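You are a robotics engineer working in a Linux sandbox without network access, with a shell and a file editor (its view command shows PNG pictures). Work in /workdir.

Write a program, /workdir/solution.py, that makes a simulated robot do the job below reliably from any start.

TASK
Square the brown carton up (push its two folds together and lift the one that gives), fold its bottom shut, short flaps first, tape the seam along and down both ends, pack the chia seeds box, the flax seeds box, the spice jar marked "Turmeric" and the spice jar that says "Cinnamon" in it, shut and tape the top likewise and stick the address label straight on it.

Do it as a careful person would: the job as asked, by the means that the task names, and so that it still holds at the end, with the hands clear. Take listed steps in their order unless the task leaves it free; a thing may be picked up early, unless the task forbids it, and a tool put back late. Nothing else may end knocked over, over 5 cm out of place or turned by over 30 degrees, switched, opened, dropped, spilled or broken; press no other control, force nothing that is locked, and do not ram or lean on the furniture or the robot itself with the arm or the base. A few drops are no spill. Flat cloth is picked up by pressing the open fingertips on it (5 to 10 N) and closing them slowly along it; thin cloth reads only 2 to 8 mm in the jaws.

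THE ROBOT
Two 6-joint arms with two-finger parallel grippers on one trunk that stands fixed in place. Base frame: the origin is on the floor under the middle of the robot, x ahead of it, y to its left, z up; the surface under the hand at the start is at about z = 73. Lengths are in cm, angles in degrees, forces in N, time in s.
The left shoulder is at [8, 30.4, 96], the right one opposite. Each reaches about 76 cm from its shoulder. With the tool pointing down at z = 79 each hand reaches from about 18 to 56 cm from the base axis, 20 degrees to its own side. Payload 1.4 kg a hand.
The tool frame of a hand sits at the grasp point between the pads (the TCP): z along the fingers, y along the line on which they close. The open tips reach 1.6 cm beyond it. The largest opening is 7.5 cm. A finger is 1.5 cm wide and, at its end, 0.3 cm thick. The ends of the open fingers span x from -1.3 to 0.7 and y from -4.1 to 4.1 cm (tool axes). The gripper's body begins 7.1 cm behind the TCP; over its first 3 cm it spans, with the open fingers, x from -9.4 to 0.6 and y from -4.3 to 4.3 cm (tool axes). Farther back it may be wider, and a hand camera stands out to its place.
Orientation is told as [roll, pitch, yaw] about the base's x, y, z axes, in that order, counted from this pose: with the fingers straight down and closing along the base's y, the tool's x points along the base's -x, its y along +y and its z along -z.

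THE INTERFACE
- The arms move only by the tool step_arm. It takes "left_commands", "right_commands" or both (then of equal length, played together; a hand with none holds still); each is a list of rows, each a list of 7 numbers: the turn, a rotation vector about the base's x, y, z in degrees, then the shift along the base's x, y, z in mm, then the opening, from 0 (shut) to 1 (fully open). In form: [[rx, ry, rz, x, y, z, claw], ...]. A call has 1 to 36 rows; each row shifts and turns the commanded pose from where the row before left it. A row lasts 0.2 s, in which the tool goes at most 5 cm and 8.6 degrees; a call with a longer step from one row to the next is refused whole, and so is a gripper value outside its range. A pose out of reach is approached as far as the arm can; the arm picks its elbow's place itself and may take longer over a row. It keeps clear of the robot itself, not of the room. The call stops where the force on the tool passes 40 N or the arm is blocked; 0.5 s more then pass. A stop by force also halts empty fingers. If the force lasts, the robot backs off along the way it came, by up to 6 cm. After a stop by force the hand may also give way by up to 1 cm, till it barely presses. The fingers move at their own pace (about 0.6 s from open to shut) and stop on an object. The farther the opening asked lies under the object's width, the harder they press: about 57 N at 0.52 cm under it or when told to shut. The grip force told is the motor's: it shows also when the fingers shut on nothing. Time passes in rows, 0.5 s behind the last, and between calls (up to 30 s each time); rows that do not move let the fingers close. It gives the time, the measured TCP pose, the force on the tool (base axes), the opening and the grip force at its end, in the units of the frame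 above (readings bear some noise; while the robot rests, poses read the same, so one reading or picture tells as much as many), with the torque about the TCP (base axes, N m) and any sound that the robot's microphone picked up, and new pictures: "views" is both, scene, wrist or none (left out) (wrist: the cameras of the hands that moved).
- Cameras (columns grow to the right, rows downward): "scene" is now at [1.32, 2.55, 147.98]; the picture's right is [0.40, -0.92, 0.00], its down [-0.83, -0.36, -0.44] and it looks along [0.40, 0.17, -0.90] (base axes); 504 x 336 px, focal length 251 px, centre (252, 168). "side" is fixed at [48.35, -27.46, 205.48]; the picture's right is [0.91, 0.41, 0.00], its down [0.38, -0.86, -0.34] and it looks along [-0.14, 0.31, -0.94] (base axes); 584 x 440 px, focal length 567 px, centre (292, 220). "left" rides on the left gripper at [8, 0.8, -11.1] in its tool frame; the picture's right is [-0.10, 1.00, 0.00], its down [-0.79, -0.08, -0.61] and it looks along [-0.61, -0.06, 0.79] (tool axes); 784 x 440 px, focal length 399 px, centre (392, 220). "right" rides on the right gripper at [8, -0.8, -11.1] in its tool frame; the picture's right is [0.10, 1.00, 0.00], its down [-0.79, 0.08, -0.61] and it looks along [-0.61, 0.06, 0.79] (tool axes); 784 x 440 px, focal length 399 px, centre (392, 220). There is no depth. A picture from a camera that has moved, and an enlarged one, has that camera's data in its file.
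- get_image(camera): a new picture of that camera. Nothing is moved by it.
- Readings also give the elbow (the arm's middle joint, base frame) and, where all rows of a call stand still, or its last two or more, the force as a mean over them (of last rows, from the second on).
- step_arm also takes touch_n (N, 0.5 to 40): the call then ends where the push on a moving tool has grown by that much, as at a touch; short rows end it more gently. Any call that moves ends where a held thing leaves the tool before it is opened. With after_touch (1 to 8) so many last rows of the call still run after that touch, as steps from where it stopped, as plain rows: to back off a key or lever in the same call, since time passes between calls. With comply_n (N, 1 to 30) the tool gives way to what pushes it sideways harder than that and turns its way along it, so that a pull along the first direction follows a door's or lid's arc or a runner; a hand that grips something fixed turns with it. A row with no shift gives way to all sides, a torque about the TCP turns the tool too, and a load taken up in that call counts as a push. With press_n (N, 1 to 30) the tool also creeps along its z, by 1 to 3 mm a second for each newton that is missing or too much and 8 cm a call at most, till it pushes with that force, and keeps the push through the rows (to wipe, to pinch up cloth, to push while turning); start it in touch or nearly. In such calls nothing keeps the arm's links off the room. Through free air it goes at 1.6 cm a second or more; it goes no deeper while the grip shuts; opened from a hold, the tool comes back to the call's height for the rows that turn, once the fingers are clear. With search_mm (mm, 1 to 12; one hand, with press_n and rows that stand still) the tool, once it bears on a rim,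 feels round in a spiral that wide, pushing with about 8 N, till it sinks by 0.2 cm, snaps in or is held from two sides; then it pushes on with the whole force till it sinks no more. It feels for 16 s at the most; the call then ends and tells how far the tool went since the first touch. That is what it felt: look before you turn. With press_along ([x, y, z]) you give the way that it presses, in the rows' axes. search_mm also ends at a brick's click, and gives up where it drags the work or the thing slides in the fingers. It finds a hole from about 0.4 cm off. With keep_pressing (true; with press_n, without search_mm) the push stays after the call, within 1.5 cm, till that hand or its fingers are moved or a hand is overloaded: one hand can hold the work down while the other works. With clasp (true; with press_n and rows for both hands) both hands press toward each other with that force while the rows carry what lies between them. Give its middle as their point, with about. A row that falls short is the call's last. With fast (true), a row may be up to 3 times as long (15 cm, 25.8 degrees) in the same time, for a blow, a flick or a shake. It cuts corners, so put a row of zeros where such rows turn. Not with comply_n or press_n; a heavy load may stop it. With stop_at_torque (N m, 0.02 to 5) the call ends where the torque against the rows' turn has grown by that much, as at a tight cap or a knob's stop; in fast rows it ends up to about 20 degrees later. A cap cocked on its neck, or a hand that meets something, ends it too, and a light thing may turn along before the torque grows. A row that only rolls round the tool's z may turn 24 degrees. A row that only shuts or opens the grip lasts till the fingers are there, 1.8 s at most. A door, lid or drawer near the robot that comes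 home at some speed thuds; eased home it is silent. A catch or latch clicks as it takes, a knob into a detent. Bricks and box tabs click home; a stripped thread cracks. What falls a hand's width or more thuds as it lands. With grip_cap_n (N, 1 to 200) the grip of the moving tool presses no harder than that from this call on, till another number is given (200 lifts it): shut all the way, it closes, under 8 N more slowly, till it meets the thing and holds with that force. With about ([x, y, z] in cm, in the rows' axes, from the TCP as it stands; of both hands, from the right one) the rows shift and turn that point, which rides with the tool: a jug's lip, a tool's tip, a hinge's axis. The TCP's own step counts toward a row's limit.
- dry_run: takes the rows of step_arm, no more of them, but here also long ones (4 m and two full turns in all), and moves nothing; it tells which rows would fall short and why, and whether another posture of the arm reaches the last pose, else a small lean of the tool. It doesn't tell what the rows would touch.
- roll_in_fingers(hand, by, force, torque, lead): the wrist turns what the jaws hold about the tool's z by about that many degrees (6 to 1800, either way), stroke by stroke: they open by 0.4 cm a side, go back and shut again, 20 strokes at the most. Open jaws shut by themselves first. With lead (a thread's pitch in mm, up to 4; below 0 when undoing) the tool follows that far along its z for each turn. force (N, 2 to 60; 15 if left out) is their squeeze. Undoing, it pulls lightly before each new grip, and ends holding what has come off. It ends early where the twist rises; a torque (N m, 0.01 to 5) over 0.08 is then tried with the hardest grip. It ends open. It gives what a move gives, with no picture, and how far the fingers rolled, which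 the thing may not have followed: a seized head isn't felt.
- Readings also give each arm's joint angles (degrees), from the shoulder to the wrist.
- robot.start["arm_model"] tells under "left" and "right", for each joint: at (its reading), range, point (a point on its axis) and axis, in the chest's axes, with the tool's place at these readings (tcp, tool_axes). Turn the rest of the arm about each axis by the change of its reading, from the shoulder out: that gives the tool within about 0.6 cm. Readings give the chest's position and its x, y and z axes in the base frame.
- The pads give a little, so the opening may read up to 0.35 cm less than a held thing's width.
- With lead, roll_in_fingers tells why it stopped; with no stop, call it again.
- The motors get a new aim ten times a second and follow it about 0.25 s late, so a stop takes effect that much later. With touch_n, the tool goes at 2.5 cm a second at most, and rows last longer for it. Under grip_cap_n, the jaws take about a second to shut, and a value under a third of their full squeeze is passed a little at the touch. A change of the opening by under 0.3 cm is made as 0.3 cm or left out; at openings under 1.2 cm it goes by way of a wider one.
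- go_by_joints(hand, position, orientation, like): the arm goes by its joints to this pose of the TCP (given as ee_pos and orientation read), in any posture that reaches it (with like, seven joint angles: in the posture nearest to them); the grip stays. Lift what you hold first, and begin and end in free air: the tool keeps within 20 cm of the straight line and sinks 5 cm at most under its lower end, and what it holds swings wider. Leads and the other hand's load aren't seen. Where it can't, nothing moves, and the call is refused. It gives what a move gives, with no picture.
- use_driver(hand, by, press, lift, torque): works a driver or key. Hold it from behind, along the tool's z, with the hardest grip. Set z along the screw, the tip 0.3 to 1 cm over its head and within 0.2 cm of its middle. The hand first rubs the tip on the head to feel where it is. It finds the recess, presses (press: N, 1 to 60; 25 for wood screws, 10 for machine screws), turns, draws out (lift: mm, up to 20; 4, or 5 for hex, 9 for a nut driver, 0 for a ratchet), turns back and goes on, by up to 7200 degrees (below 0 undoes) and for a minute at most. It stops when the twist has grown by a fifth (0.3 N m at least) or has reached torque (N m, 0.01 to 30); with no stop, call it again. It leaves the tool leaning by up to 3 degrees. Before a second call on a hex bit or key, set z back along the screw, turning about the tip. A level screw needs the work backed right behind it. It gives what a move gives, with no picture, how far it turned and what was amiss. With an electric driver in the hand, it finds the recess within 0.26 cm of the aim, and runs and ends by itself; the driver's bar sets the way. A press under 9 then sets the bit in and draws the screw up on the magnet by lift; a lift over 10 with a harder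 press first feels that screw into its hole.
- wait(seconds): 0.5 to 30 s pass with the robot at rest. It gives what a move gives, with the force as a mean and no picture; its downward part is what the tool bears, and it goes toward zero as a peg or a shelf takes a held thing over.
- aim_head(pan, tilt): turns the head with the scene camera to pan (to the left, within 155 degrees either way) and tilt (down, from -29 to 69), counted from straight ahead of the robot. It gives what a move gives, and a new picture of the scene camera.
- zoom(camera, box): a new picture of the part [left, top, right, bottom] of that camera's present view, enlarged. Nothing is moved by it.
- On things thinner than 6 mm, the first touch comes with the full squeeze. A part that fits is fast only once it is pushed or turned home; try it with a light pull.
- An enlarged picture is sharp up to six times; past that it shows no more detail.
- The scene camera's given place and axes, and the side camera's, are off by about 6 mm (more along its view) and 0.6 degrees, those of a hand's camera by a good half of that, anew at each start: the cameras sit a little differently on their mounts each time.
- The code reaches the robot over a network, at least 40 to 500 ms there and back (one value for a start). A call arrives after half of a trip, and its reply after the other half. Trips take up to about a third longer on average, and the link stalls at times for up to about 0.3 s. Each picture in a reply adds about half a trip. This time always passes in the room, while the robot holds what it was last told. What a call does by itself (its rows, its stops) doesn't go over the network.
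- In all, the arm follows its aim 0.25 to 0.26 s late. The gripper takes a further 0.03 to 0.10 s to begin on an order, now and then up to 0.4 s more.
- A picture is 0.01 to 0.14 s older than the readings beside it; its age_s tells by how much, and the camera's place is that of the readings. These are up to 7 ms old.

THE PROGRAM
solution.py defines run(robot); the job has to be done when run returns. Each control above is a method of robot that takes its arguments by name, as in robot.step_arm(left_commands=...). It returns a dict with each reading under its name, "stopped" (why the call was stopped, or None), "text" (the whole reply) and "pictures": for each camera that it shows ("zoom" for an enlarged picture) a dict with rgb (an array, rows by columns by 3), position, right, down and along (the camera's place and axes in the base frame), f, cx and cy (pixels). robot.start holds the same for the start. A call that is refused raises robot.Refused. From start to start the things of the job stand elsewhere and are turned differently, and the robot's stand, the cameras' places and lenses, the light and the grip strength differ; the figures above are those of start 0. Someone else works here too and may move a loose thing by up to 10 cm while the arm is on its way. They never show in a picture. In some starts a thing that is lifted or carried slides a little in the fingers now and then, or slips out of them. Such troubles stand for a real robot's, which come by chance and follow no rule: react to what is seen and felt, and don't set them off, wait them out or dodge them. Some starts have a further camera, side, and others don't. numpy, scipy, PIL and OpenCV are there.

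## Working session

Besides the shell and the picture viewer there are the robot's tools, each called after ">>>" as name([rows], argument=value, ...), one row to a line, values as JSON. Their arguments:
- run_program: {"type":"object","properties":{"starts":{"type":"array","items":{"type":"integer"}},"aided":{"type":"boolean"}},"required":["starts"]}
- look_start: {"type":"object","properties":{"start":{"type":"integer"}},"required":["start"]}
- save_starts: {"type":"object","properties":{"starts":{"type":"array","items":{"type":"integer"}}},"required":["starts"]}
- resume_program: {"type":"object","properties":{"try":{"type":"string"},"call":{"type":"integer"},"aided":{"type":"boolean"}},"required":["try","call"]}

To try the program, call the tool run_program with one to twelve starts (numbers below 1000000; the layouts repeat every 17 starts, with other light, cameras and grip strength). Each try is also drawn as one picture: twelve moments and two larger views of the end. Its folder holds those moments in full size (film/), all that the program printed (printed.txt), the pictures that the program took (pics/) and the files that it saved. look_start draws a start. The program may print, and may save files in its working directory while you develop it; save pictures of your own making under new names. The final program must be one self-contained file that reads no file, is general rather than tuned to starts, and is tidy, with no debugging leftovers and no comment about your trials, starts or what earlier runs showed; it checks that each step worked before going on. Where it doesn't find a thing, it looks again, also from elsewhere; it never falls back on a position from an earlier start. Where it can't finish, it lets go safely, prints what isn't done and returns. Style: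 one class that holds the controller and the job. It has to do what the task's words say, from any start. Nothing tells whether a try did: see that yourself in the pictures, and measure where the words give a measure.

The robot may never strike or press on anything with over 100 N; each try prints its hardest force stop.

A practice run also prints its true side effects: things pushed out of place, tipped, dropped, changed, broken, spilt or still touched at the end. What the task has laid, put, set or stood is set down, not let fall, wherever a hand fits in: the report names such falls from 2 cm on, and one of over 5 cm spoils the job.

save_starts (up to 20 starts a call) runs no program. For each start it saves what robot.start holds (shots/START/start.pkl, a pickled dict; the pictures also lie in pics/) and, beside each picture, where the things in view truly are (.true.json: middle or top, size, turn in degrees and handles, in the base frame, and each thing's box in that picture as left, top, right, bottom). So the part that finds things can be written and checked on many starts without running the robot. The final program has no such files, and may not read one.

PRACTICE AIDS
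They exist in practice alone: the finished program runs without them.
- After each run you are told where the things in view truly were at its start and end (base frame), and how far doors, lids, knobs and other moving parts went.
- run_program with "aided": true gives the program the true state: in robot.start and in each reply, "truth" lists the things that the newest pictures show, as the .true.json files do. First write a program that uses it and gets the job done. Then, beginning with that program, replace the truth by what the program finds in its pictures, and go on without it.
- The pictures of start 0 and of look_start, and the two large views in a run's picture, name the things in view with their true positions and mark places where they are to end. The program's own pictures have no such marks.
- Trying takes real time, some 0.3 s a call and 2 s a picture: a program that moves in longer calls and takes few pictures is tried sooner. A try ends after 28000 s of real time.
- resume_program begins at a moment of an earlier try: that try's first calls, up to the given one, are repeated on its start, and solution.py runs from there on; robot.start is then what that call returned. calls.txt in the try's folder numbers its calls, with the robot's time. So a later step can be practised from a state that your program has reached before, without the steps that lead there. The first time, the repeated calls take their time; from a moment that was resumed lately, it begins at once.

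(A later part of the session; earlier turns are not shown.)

```bash
cd /workdir; cat > /tmp/scan2.py <<'E'
import sys; sys.path.insert(0,'/workdir'); sys.argv=['x']
exec(open('tools/mock3.py').read().split("if __name__")[0])
from multiprocessing import Pool
def one(a):
    top,x,y,yaw=a
    b=Mock(5)
    b.carton={'frame':standing(x,y,yaw,top-HEIGHT/2-BOARD),'skew':90,'upper':np.full(4,0.),'lower':np.full(4,0. if top>85 else 90.)}
    if top<85:
        for n in list(THINGS)[1:]: b.solids[n]=[]
    out=[]; ob=b.best
    def best(what,r,cost=0):
        out.append(r.max()); return int(np.argmax(np.where(r>min(.2,r.max()-.05),r-cost,-np.inf)))
    b.best=best
    def tr(h,g,opening=None,**k):
        b.aim[h]=(g,np.zeros(6)); b.opening[h]=b.opening[h] if opening is None else opening
    b.travel=tr; b.send=lambda *a:None; b.commands=lambda *a:None
    b.fold_short_flaps(102); b.park(); o=b.hold_short_flaps(); b.fold_long_flap(FAR); b.park(); b.fold_long_flap(NEAR)
    return a,out
J=[(t,x,y,yaw) for t in (89.5,83.3) for yaw in (-62,-54,-48,-42) for y in (-12,-16,-20) for x in (42,44.5,47)]
R=Pool(2).map(one,J)
for i in range(0,len(R),3): print(R[i][0][0],R[i][0][3],R[i][0][2],' | '.join(' '.join('%4.1f'%v for v in r[1]) for r in R[i:i+3]))
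E
time python3 /tmp/scan2.py
```

```text
89.5 -62 -12  1.0  1.0  1.0  0.3  0.0 |  1.0  0.3  1.0  0.3  0.0 |  1.0 -0.4  1.0  0.3  0.0
89.5 -62 -16  1.0  0.6  1.0  0.3  0.0 |  1.0 -0.2  1.0  0.3  0.0 |  1.0 -0.5  1.0  0.3  0.0
89.5 -62 -20  1.0  0.0  1.0  0.3  0.0 |  1.0 -0.0  1.0  0.3  0.0 |  1.0 -0.1  1.0  0.3  0.0
89.5 -54 -12  1.0 -0.2  1.0  0.3  0.0 |  1.0 -0.6  1.0  0.3  0.0 |  1.0 -0.8  1.0  0.3  0.0
89.5 -54 -16  1.0 -0.4  1.0  0.3  0.0 |  1.0 -1.2  1.0  0.3  0.0 |  1.0 -1.3  1.0  0.3  0.0
89.5 -54 -20  1.0 -0.0  1.0  0.3  0.0 |  1.0 -0.6  1.0  0.3  0.0 |  1.0 -2.0  1.0  0.3  0.0
89.5 -48 -12  1.0 -0.7  1.0  0.3  0.0 |  1.0 -0.7  1.0  0.3  0.0 |  1.0 -1.6  1.0  0.3  0.0
89.5 -48 -16  1.0 -1.1  1.0  0.3  0.0 |  1.0 -1.1  1.0  0.3  0.0 |  1.0 -2.3  1.0  0.3  0.0
89.5 -48 -20  1.0 -0.7  1.0  0.3  0.0 |  1.0 -1.4  1.0  0.3  0.0 |  1.0 -1.8  1.0  0.3  0.0
89.5 -42 -12  1.0 -0.7  1.0  0.3  0.0 |  1.0 -2.3  1.0  0.3  0.0 |  1.0 -2.4  1.0  0.3  0.0
89.5 -42 -16  1.0 -1.1  1.0  0.3  0.0 |  1.0 -1.4  1.0  0.3  0.0 |  1.0 -2.7  1.0  0.3  0.0
89.5 -42 -20  1.0 -0.9  1.0  0.3  0.0 |  1.0 -2.0  1.0  0.3  0.0 |  1.0 -2.9  1.0  0.3  0.0
83.3 -62 -12  1.0  1.0  1.0 -0.0  0.0 |  1.0  1.0  1.0 -0.0  0.0 |  1.0  1.0  1.0  0.2  0.0
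83.3 -62 -16  1.0  1.0  1.0  0.2  0.0 |  1.0  1.0  1.0  0.3  0.0 |  1.0  1.0  1.0  0.3  0.0
83.3 -62 -20  1.0  1.0  1.0  0.3  0.0 |  1.0  1.0  1.0  0.3  0.0 |  1.0  0.6  1.0  0.3  0.0
83.3 -54 -12  1.0  1.0  1.0 -0.0 -0.1 |  1.0  1.0  1.0 -0.0  0.0 |  1.0 -0.4  1.0  0.3  0.0
83.3 -54 -16  1.0  1.0  1.0  0.3  0.0 |  1.0  0.7  1.0  0.3  0.0 |  1.0 -0.4  1.0  0.3  0.0
83.3 -54 -20  1.0  1.0  1.0  0.3  0.0 |  1.0  0.1  1.0  0.3  0.0 |  1.0 -0.7  1.0  0.3  0.0
83.3 -48 -12  1.0  1.0  1.0 -0.0 -0.2 |  1.0 -0.2  1.0  0.2  0.0 |  1.0 -1.2  1.0  0.3  0.0
83.3 -48 -16  1.0  0.7  1.0  0.3  0.0 |  1.0 -0.4  1.0  0.3  0.0 |  1.0 -1.4  1.0  0.3  0.0
83.3 -48 -20  1.0  0.1  1.0  0.3  0.0 |  1.0 -0.7  1.0  0.3  0.0 |  1.0 -0.9  1.0  0.3  0.0
83.3 -42 -12  1.0 -0.1  1.0 -0.1 -0.2 |  1.0 -0.6  1.0  0.3 -0.1 |  1.0 -0.8  1.0  0.3  0.0
83.3 -42 -16  1.0 -0.4  1.0  0.0  0.0 |  1.0 -0.7  1.0  0.3  0.0 |  1.0 -1.1  1.0  0.3  0.0
83.3 -42 -20  1.0 -0.5  1.0  0.1  0.0 |  1.0 -0.6  1.0  0.3  0.0 |  1.0 -0.7  1.0  0.3  0.0
real	0m22.019s
user	0m39.270s
sys	0m2.751s
```

```bash
cd /workdir; ls runs/055_start5/*.pkl
cat > dev/t5.py <<'E'
def run(robot):
    b = Dev(robot); b.verbose = True
    b.place_carton(44.5, -17, -48); b.mark('placed')
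    out = b.hold_short_flaps(); b.tell('held')
    b.fold_long_flap(FAR); b.move('right', *out); b.mine('far', b.measure_carton(flaps=(3, 5, 10, 5)))
    b.fold_long_flap(NEAR); b.mine('near', b.measure_carton(flaps=(10, 3, 5, 3))); b.mark('long')
    b.look_for_gun(); b.turn_gun_for_taping(); b.take_gun(1)
    b.travel('right', b.roller_way([(16, -3, 5, 0, 0)])[0][0], hold=3)
    b.measure_gun(); b.mark('ready')
    def go(tag, path, snap=False, **o):
        b.heard = ''
        b.move('right', *b.roller_way(path), **dict(dict(step=.6, hold=2), **o))
        print('  ', tag, b.roller_place(), b.heard)
    A = b.roller_way([(13.5, -5, 5, 0, 0), (10.4, -5, 5, 0, 0), (9.6, 1.8, 5, 0, 0), (1, 1, 0, 0, 0)])
    B = b.roller_way([(1, 1, 0, 0, 0), (-4, 1, -20, 0, 0), (-8.3, 1, -45, 0, 0), (-11, 1, -58, 0, 0), (-10.4, -5, -58, 0, 0), (-10.4, -5, -35, 0, 0)])
    b.hold_long_flaps(b.gun_sweep(A)); b.tell('held')
    go('near', [(12.5, -5, 5, 0, 0)], step=1.5)
    go('wall', [(10.4, -5, 5, 0, 0), (10.4, -5, 5, -5, 0)], hold=3)
    go('up', [(10.4, -.5, 5, -5, 0)])
    go('edge', [(10.1, .9, 5, -2, 1), (9.6, 1.7, 5, 0, 1), (8.8, 1.5, 5, 0, 0), (8.8, 1.05, 5, 0, -6)])
    go('mid', [(1, 1.05, 0, 0, -6)]); b.mark('mid')
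    down = b.hold_edge(b.gun_sweep(B)); b.tell('edge held'); b.mark('edge')
    e = carton_top(b.carton)[:3, 0]
    def go(tag, path, snap=False, **o):
        b.heard = ''
        b.follow({'right': b.roller_way(path), 'left': [pushing(down, -16 * Z - .7 * max(p[3], 0) * e) for p in path]}, **dict(dict(step=.6, hold=2), **o))
        g = np.linalg.inv(carton_top(b.carton)) @ b.hand_pose('right') @ b.load['right']['frame']
        print('  ', tag, b.roller_place(), 'tilt %.0f' % np.degrees(np.arctan2(-g[0, 0], -g[2, 0])), np.array(b.reading['right_contact_force']) @ carton_top(b.carton)[:3, :3], b.heard, end=' ')
        b.call('get_image', camera='left'); print([(t['centre'], t['yaw']) for t in b.true('brown carton')])
    go('far', [(-4, 1.05, -20, 0, -6), (-7, 1.05, -45, 0, -6)])
    go('far2', [(-8.3, 1.05, -58, 0, -5)]); b.mark('far')
    go('over', [(-8.5, 1.3, -58, 0, 0), (-10.9, 1.3, -58, 0, 0), (-11, -1.2, -58, 0, 0)])
    go('wall', [(-10.4, -1.2, -58, 0, 0), (-10.4, -1.2, -58, 5, 0)], hold=3)
    go('down', [(-10.4, -5, -58, 5, 0)]); b.mark('down')
    for g in (-50, -42, -34, -26, -18):
        go(g, [(-10.4, -5, g, 5, 0)])
        if 'snap' in b.heard: break
    go('off', [(-10.4, -5, g, 0, 0), (-14, -4, g, 0, 0)])
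    go('up', [(-15, 6, g, 0, 0)], step=1.5)
    b.move('left', down, shift(4 * Z) @ down)
    b.park('left'); b.travel('right', b.roller_way([(18, 5, 5, 0, 0)])[0][0]); b.snap(4); b.mark('taped')
    b.call('get_image', camera='side')
E
./build dev/t5.py runs/055_start5/st_*_short.pkl
```

```text
runs/055_start5/st_0139_placed.pkl
runs/055_start5/st_0152_short.pkl
runs/055_start5/st_0173_far.pkl
runs/055_start5/st_0187_long.pkl
```

>>> resume_program(try="055_start5", call=152, aided=true)

```text
start 5: the program ran to its end; ended at 748 s after 116 calls; force stops 0; side effects: kit gun is still touched; picture: runs/061_start5/film.png
truly, at the start (base frame, cm): brown carton middle [34.4, -13.4, 73.2], turned -92.0 degrees; chia seeds box middle [36.9, 15.4, 77.2], turned -87.0 degrees; brown carton inside top [30.2, -13.3, 79.8], turned -92.0 degrees; flax seeds box middle [36.7, 4.7, 77.2], turned -96.0 degrees; spice jar middle [28.4, 15.4, 77.0], turned -81.0 degrees; spice jar middle [28.2, 4.9, 77.0], turned -99.0 degrees; address label middle [46.9, 10.1, 81.0], turned -91.0 degrees; lid middle [28.4, 15.4, 79.9], turned -81.0 degrees; lid middle [28.2, 4.9, 79.9], turned -99.0 degrees; brown carton left wall middle [34.5, -10.9, 73.8], turned to 2.0 degrees (shut 90.0, open 0.0); brown carton left bottom flap middle [26.7, -10.7, 73.8], turned to 0.0 degrees (shut 90.0, open 0.0); brown carton front bottom flap middle [26.3, -13.2, 73.2], turned to 0.0 degrees (shut 90.0, open 0.0); brown carton left top flap middle [42.2, -11.1, 73.8], turned to 0.0 degrees (shut 90.0, open 0.0); parcel parts tray middle [40.8, 10.2, 73.4], turned -91.0 degrees; brown carton front top flap middle [42.5, -13.6, 73.2], turned to 0.0 degrees (shut 90.0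, open 0.0); brown carton back wall middle [34.1, -26.4, 74.0], turned to 178.0 degrees (shut 90.0, open 0.0)
truly, at the end (base frame, cm): brown carton middle [40.0, -22.0, 84.4], turned -47.0 degrees; chia seeds box middle [36.9, 15.4, 77.2], turned -87.0 degrees; brown carton inside top [45.0, -17.5, 88.6], turned -47.0 degrees; flax seeds box middle [36.7, 4.7, 77.2], turned -96.0 degrees; spice jar middle [28.4, 15.4, 77.0], turned -81.0 degrees; spice jar middle [28.2, 4.9, 77.0], turned -99.0 degrees; address label middle [46.9, 10.1, 81.0], turned -91.0 degrees; red tape gun middle [60.4, -35.5, 108.5], turned 124.0 degrees; brown carton right bottom flap middle [49.0, -21.8, 88.8], turned to 89.9 degrees (shut 90.0, open 0.0); brown carton right wall middle [51.2, -24.3, 84.4], turned to 89.7 degrees (shut 90.0, open 0.0); brown carton front bottom flap middle [42.5, -19.8, 89.2], turned to 90.3 degrees (shut 90.0, open 0.0); brown carton back bottom flap middle [47.5, -15.3, 89.2], turned to 90.3 degrees (shut 90.0, open 0.0); brown carton left bottom flap middle [41.0, -13.2, 88.8], turned to 89.9 degrees (shut 90.0, open 0.0); brown carton back wall middle [49.9, -13.0, 84.4], turned to 90.3 degrees (shut 90.0, open 0.0); brown carton left wall middle [38.8, -10.8, 84.4], turned to 89.7 degrees (shut 90.0, open 0.0); brown carton front top flap middle [40.1, -22.0, 76.3], turned to 0.8 degrees (shut 90.0, open 0.0)
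truly, parts that move: brown carton left wall turns from 90 (shut) to 0 (open) degrees: 2 at the start, 2 to 89.8 on the way, 89.7 at the end; brown carton left bottom flap turns from 90 (shut) to 0 (open) degrees: 0 at the start, 0 to 109.7 on the way, 89.9 at the end; brown carton front bottom flap turns from 90 (shut) to 0 (open) degrees: 0 at the start, -1.8 to 90.4 on the way, 90.3 at the end; brown carton left top flap turns from 90 (shut) to 0 (open) degrees: 0 at the start, 0 to 0.1 on the way, 0.1 at the end; brown carton front top flap turns from 90 (shut) to 0 (open) degrees: 0 at the start, 0 to 1.5 on the way, 0.8 at the end; brown carton back wall turns from 90 (shut) to 0 (open) degrees: 178 at the start, 90.2 to 178 on the way, 90.3 at the end; brown carton back bottom flap turns from 90 (shut) to 0 (open) degrees: 0.5 at the start, -2 to 90.4 on the way, 90.3 at the end; brown carton right bottom flap turns from 90 (shut) to 0 (open) degrees: -0 at the start, -0 to 103.5 on the way, 89.9 at the end
 real=125 cpu=8
  take the tape gun ok 5/5  why right #0 1.00: margin 36@2 q=[-43.  21. 140.  -3.  73. -37.] jump 13 room 2.5@2 (solid 2.5 ball 10/63 at [ 31. -46.  77.] box [ 39. -49.  73.] [12.  17.5  0.4]) z=[ 0.47 -0.03 -0.88] x=[-0.88  0.05 -0.47]
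  take the tape gun ok 1/1  why right #0 1.00: margin 11@0 q=[-57.  21. 121.  33.  71. 109.] jump 11 room 1.8@2 (solid 1.8 ball 9/63 at [ 31. -52.  76.] box [ 39. -49.  73.] [12.  17.5  0.4]) z=[ 0.33  0.09 -0.94] x=[0.91 0.24 0.34]
   gun [ 0.07 -0.04 -0.09 -0.44  1.14  0.12] 0.48
[224] ready t=657 real=186 cpu=11
  hold the long flaps ok 3/6  why left #2 1.00: margin 44@0 q=[50. 34. 67. 35. 90.  1.] jump 7 room 3.9@5 (solid 11.3 ball 49/63 at [31. -2. 93.] box [28.  5. 77.] [2.  2.  3.6]) z=[ 0.46 -0.53 -0.71] x=[-0.46  0.53 -0.71]
[232] held C=[39.6, -21.8, 84.4] yaw -50.0 tilt 90 backB=90 frontB=90 leftB=90 rightB=90
   near [12.23  0.05 -4.99] 
   wall [ 9.91  0.03 -5.05] 
   up [ 9.95 -0.11 -0.99] heard: rip, rip
   edge [10.36 -1.48 -0.93] 
   mid [2.81 0.03 0.98] heard: rip
[237] mid t=687 real=231 cpu=11
  steady the carton ok 8/360  why left #44 1.00: margin 19@0 q=[34. 51. 49. 50. 54. -0.] jump 7 room 1.2@1 (solid 1.4 ball 10/63 at [45. -7. 91.] box [ 47. -15.  89.] [8.8 0.2 3.2]) z=[ 0.01 -0.71 -0.71] x=[-0.71  0.49 -0.5 ]
[242] edge held C=[39.6, -21.8, 84.4] yaw -50.0 tilt 90 backB=90 frontB=90 leftB=90 rightB=90
[242] edge t=701 real=254 cpu=11
   far [-7.03 -0.35  1.  ] tilt -45 [0.63 0.12 0.8 ] heard: rip, rip, rip, ripheard: rip, rip [([39.6, -21.8, 84.4], -50.0)]
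   far2 [-8.27 -0.16  1.11] tilt -58 [ 2.9  -0.92  0.7 ] heard: rip [([39.6, -21.8, 84.4], -50.0)]
[247] far t=714 real=275 cpu=11
   over [-11.23   0.03  -0.84] tilt -58 [ 0.15 -0.13 -2.9 ]  [([39.6, -21.8, 84.4], -50.0)]
   wall [-9.78 -0.92 -0.86] tilt -60 [-4.93 -0.5  -3.7 ] heard: rip [([40.0, -22.0, 84.4], -47.0)]
   down [-9.74 -0.9  -4.55] tilt -60 [-4.47 -0.89 -3.3 ] heard: rip [([40.0, -22.0, 84.4], -47.0)]
[253] down t=722 real=292 cpu=11
   -50 [-9.68 -0.69 -4.55] tilt -52 [-4.96  1.91 -5.8 ]  [([40.0, -22.0, 84.4], -47.0)]
   -42 [-9.65 -0.54 -4.69] tilt -44 [-4.43 -0.53 -4.7 ]  [([40.1, -22.0, 84.4], -47.0)]
   -34 [-9.82 -0.29 -4.57] tilt -36 [-5.15 -0.3  -3.8 ] heard: snap [([40.1, -22.0, 84.4], -47.0)]
   off [-14.1    0.18  -3.87] tilt -34 [ 1.29 -1.11 -4.3 ]  [([40.1, -22.0, 84.4], -47.0)]
   up [-15.15   0.09   6.27] tilt -34 [ 0.27 -1.82 -4.6 ]  [([40.1, -22.0, 84.4], -47.0)]
[267] taped t=747 real=334 cpu=11
```

```bash
cd /workdir; head -14 runs/061_start5/printed.txt | cut -c1-250; ls runs/061_start5/pics | tail -8; cat last; python3 - <<'E'
from S import *
fs=sorted(glob.glob('runs/061_start5/pics/*.png'))[-4:]
print(fs)
sheet([np.array(Image.open(f).convert('RGB')) for f in fs],2,1.2)
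E
```

```text
  move the carton ok 86/730  why right #347 -7.70: margin -61@9 q=[   8.   68.   14.  130.   55. -133.] jump 25 room 2.3@8 (solid 2.3 ball 11/63 at [ 49. -13.  92.] box [ 41. -13.  90.] [6.3 0.2 3.2]) z=[-0.49  0.51 -0.71] x=[ 0.46 -0.54 -0.71]
  placed q=0.27 at [ 44.5  -17.13  84.3 ] yaw -48.4 skew 87 up [-2. 62. -2. 68.] [164]  C=[39.5, -21.6, 84.4] yaw -48.0 tilt 90 rightB=61
[164] placed t=506 real=26 cpu=3
  hold the short flaps ok 11/24  why right #19 1.00: margin 23@0 q=[ 17.  16.  82.  68.  83. -24.] jump 12 room 1.3@3 (solid 1.3 ball 23/63 at [ 45. -24.  96.] box [ 39. -22.  92.] [8.8 0.2 3.2]) z=[ 0.21  0.18 -0.96] x=[-0.72 -0.64 -0.28]
[168] held C=[39.5, -21.7, 84.4] yaw -48.0 tilt 90 leftB=96 rightB=96 rightW=87
  fold a long flap ok 2/730  why left #701 -0.08: margin 22@7 q=[ 61.  44. 118. -68. 117. -73.] jump 16 room -0.1@7 (solid -0.1 ball 21/63 at [ 33. -14.  91.] box [ 39. -22.  92.] [8.8 0.2 3.2]) z=[ 0.83 -0.56 -0.07] x=[ 0.53  0.81 -0.25]
[174] folded C=[39.5, -21.7, 84.4] yaw -49.0 tilt 90 backB=74 leftB=97 rightB=97 rightW=87
  far q=0.30 at [ 44.62 -17.4   84.3 ] yaw -48.7 skew 88 up [-2. 90. 41. 88.] [184]  C=[39.5, -21.8, 84.4] yaw -49.0 tilt 90 rightB=88
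  fold a long flap ok 4/730  why left #55 -0.06: margin 19@7 q=[ 43.  44. 121. -71.  69.  75.] jump 16 room -0.1@6 (solid -0.1 ball 16/63 at [41. -9. 94.] box [ 48. -15.  92.] [8.8 0.2 3.2]) z=[ 0.47 -0.87 -0.13] x=[-0.8  -0.36 -0.49]
[190] folded C=[39.6, -21.9, 84.4] yaw -48.0 tilt 90 backB=33 frontB=75 leftB=89 rightB=88 rightW=89
  near q=0.35 at [ 44.58 -17.23  84.3 ] yaw -49.1 skew 89 up [40. 89. 34. 88.] [198]  C=[39.6, -21.8, 84.4] yaw -49.0 tilt 90 frontB=42 rightB=86
[198] long t=603 real=125 cpu=8
  take the tape gun ok 5/5  why right #0 1.00: margin 36@2 q=[-43.  21. 140.  -3.  73. -37.] jump 13 room 2.5@2 (solid 2.5 ball 10/63 at [ 31. -46.  77.] box [ 39. -49.  73.] [12.  17.5  0.4]) z=[ 0.47 -0.03 -0.88] x=[-0.88  0.05 -0.47]
  take the tape gun ok 1/1  why right #0 1.00: margin 11@0 q=[-57.  21. 121.  33.  71. 109.] jump 11 room 1.8@2 (solid 1.8 ball 9/63 at [ 31. -52.  76.] box [ 39. -49.  73.] [12.  17.5  0.4]) z=[ 0.33  0.09 -0.94] x=[0.91 0.24 0.34]
307_left.json
307_left.png
309_left.json
309_left.png
314_zoom.json
314_zoom.png
315_side.json
315_side.png
#!/bin/sh
# montage of the last run's pictures: last pattern cols scale
cd /workdir; R=$(ls -dt runs/* | head -1); rm -f view/a.png; python3 tools/mont.py view/a.png ${2:-4} ${3:-.8} $(ls $R/pics/*${1:-zoom}*.png); echo $R
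['runs/061_start5/pics/307_left.png', 'runs/061_start5/pics/309_left.png', 'runs/061_start5/pics/314_zoom.png', 'runs/061_start5/pics/315_side.png']
```

View /workdir/view/a.png

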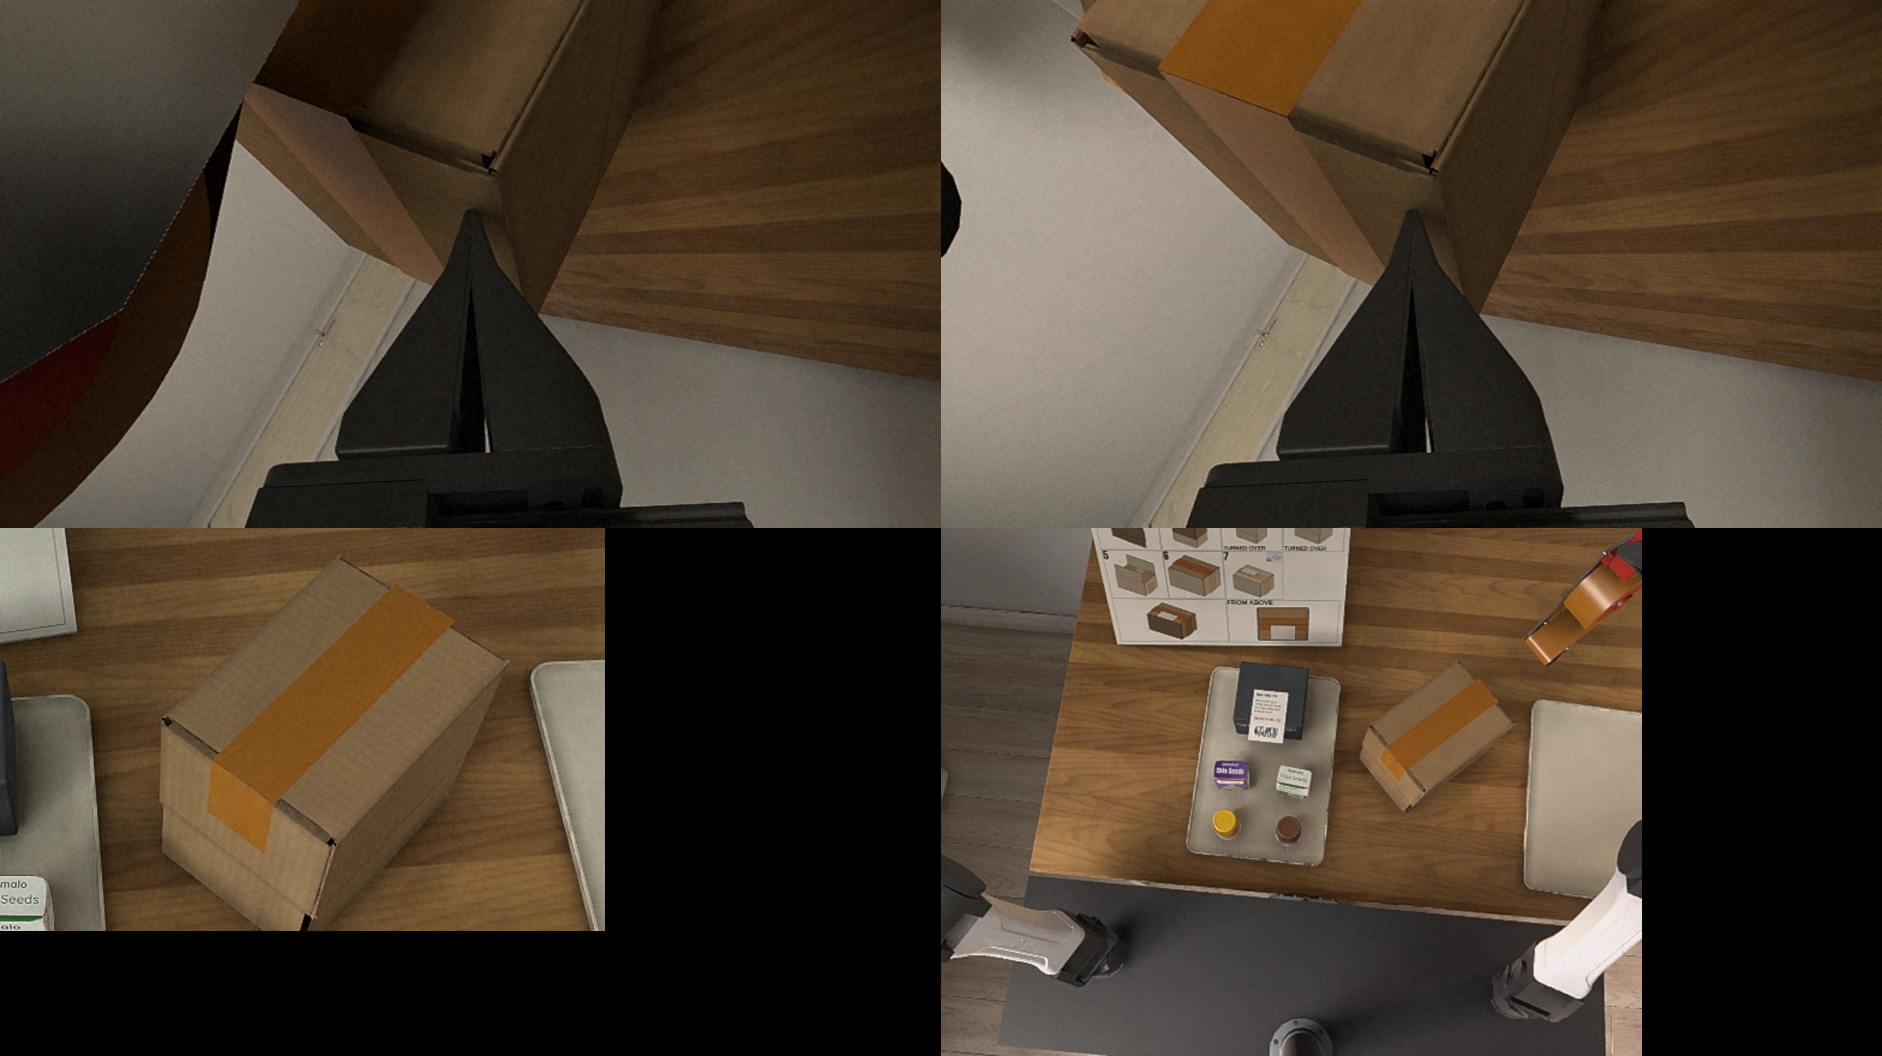

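```bash
cd /workdir; ls runs/*/pics/*zoom*.png | wc -l; ls view | head -40; grep -l . /dev/null; cat src/d_capture.py; cat > dev/t6.py <<'E'
def run(robot):
    b = Dev(robot)
    print(b.call('zoom', camera='side', box=[310, 100, 500, 250])['text'][:300])
    b.call('zoom', camera='side', box=[130, 0, 360, 110])
    b.call('zoom', camera='side', box=[420, 105, 490, 175])
    b.photo(np.array([[66, 10, 85.], [66, 10, 85.]]), 3)
E
./build dev/t6.py runs/061_start5/st_0267_taped.pkl
```

```text
494
a.png
b.png
    def photo(self, points, scale=3):
        """An enlarged picture of the head camera that shows the points, put together from tiles of equal exposure."""
        size = np.array(self.head['rgb'].shape[1::-1])
        tile, overlap = size // scale, 3
        pixels = project(self.head, points)
        low, high = np.clip(pixels.min(0), 0, size), np.clip(pixels.max(0), 0, size)
        counts = np.maximum(np.ceil((high - low - overlap) / (tile - overlap)), 1).astype(int)
        extent = np.minimum(counts * (tile - overlap) + overlap, size)
        origin = np.clip((low + high - extent) / 2, 0, size - extent).astype(int)
        image = np.full((*(extent[::-1] * scale), 3), np.nan, np.float32)
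        for index in itertools.product(*map(range, counts)):
            corner = np.minimum(index * (tile - overlap), extent - tile)
            part = self.call('zoom', camera='scene', box=np.r_[origin + corner, origin + corner + tile].tolist())
            part = cv2.resize(part['pictures']['zoom']['rgb'], tuple(tile * scale)).astype(np.float32)
            (left, top), (right, bottom) = corner * scale, (corner + tile) * scale
            window = image[top:bottom, left:right]
            shared = (window.max(-1) < 245) & (part.max(-1) < 245)
            window[:] = part * window[shared].sum(0) / part[shared].sum(0) if shared.sum() > 50 else part
        image *= min(1.6, 235 / np.percentile(image, 99.5))
        picture = dict(self.head, rgb=image.clip(0, 255).astype(np.uint8), f=self.head['f'] * scale,
                       cx=(self.head['cx'] - origin[0]) * scale, cy=(self.head['cy'] - origin[1]) * scale)
        return seen_from(picture, camera_pose(picture) @ self.head_error)

    def overview(self):
        return self.photo(corners(box(np.eye(4), (17, -78, TABLE), (72, 58, TABLE + 4))))

    def hand_views(self, hand, target, count=8):
        """Pictures of the table around a point from the hand's camera in many different postures."""
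        n = 6000
        along = unit(self.random.uniform((-.1, -1.2, -1), (1.3, 1.2, -1), (n, 3)))
        tips = target + self.random.uniform((-20, -16, 14), (8, 16, 27), (n, 3))
        frames = tool(along, self.random.normal(size=(n, 3)) * (1, 1, 0), tips)
        eye, gaze = apply(frames, (8, 0, -11)), frames[:, :3, :3] @ unit((-.45, 0, .9))
        spot = eye + gaze * ((TABLE - eye[:, 2]) / np.minimum(gaze[:, 2], -.1))[:, None]
        frames = frames[(gaze[:, 2] < -.68) & (np.linalg.norm(spot - target, axis=1) < 10) & (eye[:, 2] > 94)]
        angles, margin = self.solve(hand, frames)
        angles = angles[(margin > 8) & (angles[:, 1] > -35) & (angles[:, 2] < 145)]
        angles = angles[self.clearance(hand, angles, self.obstacles()) > 3.5]
        chosen = [0]
        while len(chosen) < count:
            apart = np.linalg.norm((angles[:, None] - angles[chosen]) * (1, 1, 1, 1, 1, .5), axis=-1)
            chosen.append(int(apart.min(1).argmax()))
        views = []
        while chosen:
            nearest = min(chosen, key=lambda k: abs(angles[k] - self.aimed_angles(hand)).max())
            chosen.remove(nearest)
            reply = self.travel(hand, self.pose_at(hand, angles[nearest]), FULL_OPENING, hold=2, views='wrist')
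            views.append(dict(reply['pictures'][hand], hand=hand, read=self.read_pose(hand)))
        self.park(hand)
        return views
```

>>> resume_program(try="061_start5", call=267, aided=true)

```text
start 5: the program ran to its end; ended at 748 s after 4 calls; force stops 0; side effects: kit gun is still touched; picture: runs/062_start5/film.png
truly, at the start (base frame, cm): brown carton middle [34.4, -13.4, 73.2], turned -92.0 degrees; chia seeds box middle [36.9, 15.4, 77.2], turned -87.0 degrees; brown carton inside top [30.2, -13.3, 79.8], turned -92.0 degrees; flax seeds box middle [36.7, 4.7, 77.2], turned -96.0 degrees; spice jar middle [28.4, 15.4, 77.0], turned -81.0 degrees; spice jar middle [28.2, 4.9, 77.0], turned -99.0 degrees; address label middle [46.9, 10.1, 81.0], turned -91.0 degrees; lid middle [28.4, 15.4, 79.9], turned -81.0 degrees; lid middle [28.2, 4.9, 79.9], turned -99.0 degrees; brown carton left wall middle [34.5, -10.9, 73.8], turned to 2.0 degrees (shut 90.0, open 0.0); brown carton left bottom flap middle [26.7, -10.7, 73.8], turned to 0.0 degrees (shut 90.0, open 0.0); brown carton front bottom flap middle [26.3, -13.2, 73.2], turned to 0.0 degrees (shut 90.0, open 0.0); brown carton left top flap middle [42.2, -11.1, 73.8], turned to 0.0 degrees (shut 90.0, open 0.0); parcel parts tray middle [40.8, 10.2, 73.4], turned -91.0 degrees; brown carton front top flap middle [42.5, -13.6, 73.2], turned to 0.0 degrees (shut 90.0, open 0.0); brown carton back wall middle [34.1, -26.4, 74.0], turned to 178.0 degrees (shut 90.0, open 0.0)
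truly, at the end (base frame, cm): brown carton middle [40.0, -22.0, 84.4], turned -47.0 degrees; chia seeds box middle [36.9, 15.4, 77.2], turned -87.0 degrees; brown carton inside top [45.0, -17.5, 88.6], turned -47.0 degrees; flax seeds box middle [36.7, 4.7, 77.2], turned -96.0 degrees; spice jar middle [28.4, 15.4, 77.0], turned -81.0 degrees; spice jar middle [28.2, 4.9, 77.0], turned -99.0 degrees; address label middle [46.9, 10.1, 81.0], turned -91.0 degrees; red tape gun middle [60.4, -35.5, 108.5], turned 124.0 degrees; brown carton right bottom flap middle [49.0, -21.8, 88.8], turned to 89.9 degrees (shut 90.0, open 0.0); brown carton front bottom flap middle [42.5, -19.8, 89.2], turned to 90.3 degrees (shut 90.0, open 0.0); brown carton back bottom flap middle [47.5, -15.3, 89.2], turned to 90.3 degrees (shut 90.0, open 0.0); brown carton left bottom flap middle [41.0, -13.2, 88.8], turned to 89.9 degrees (shut 90.0, open 0.0); brown carton back wall middle [49.9, -13.0, 84.4], turned to 90.3 degrees (shut 90.0, open 0.0); brown carton right top flap middle [51.2, -24.3, 76.7], turned to -0.0 degrees (shut 90.0, open 0.0); brown carton left wall middle [38.8, -10.8, 84.4], turned to 89.7 degrees (shut 90.0, open 0.0); brown carton front top flap middle [40.1, -22.0, 76.3], turned to 0.8 degrees (shut 90.0, open 0.0)
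truly, parts that move: brown carton left wall turns from 90 (shut) to 0 (open) degrees: 2 at the start, 2 to 89.8 on the way, 89.7 at the end; brown carton left bottom flap turns from 90 (shut) to 0 (open) degrees: 0 at the start, 0 to 97.1 on the way, 89.9 at the end; brown carton front bottom flap turns from 90 (shut) to 0 (open) degrees: 0 at the start, -1.8 to 90.4 on the way, 90.3 at the end; brown carton left top flap turns from 90 (shut) to 0 (open) degrees: 0 at the start, 0 to 0.1 on the way, 0.1 at the end; brown carton front top flap turns from 90 (shut) to 0 (open) degrees: 0 at the start, 0 to 1.5 on the way, 0.8 at the end; brown carton back wall turns from 90 (shut) to 0 (open) degrees: 178 at the start, 90.2 to 178 on the way, 90.3 at the end; brown carton right bottom flap turns from 90 (shut) to 0 (open) degrees: 60.9 at the start, 60.8 to 97.3 on the way, 89.9 at the end; brown carton right wall turns from 90 (shut) to 0 (open) degrees: 87 at the start, 86.9 to 89.8 on the way, 89.7 at the end
2.93 times; it has an f, cx and cy of its own
```

```bash
cd /workdir; python3 - <<'E'
from S import *
fs=sorted(glob.glob('runs/062_start5/pics/*zoom.png'))[-4:]
sheet([np.array(Image.open(f).convert('RGB')) for f in fs],2,1.2)
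E
```

```text
(no output)
```

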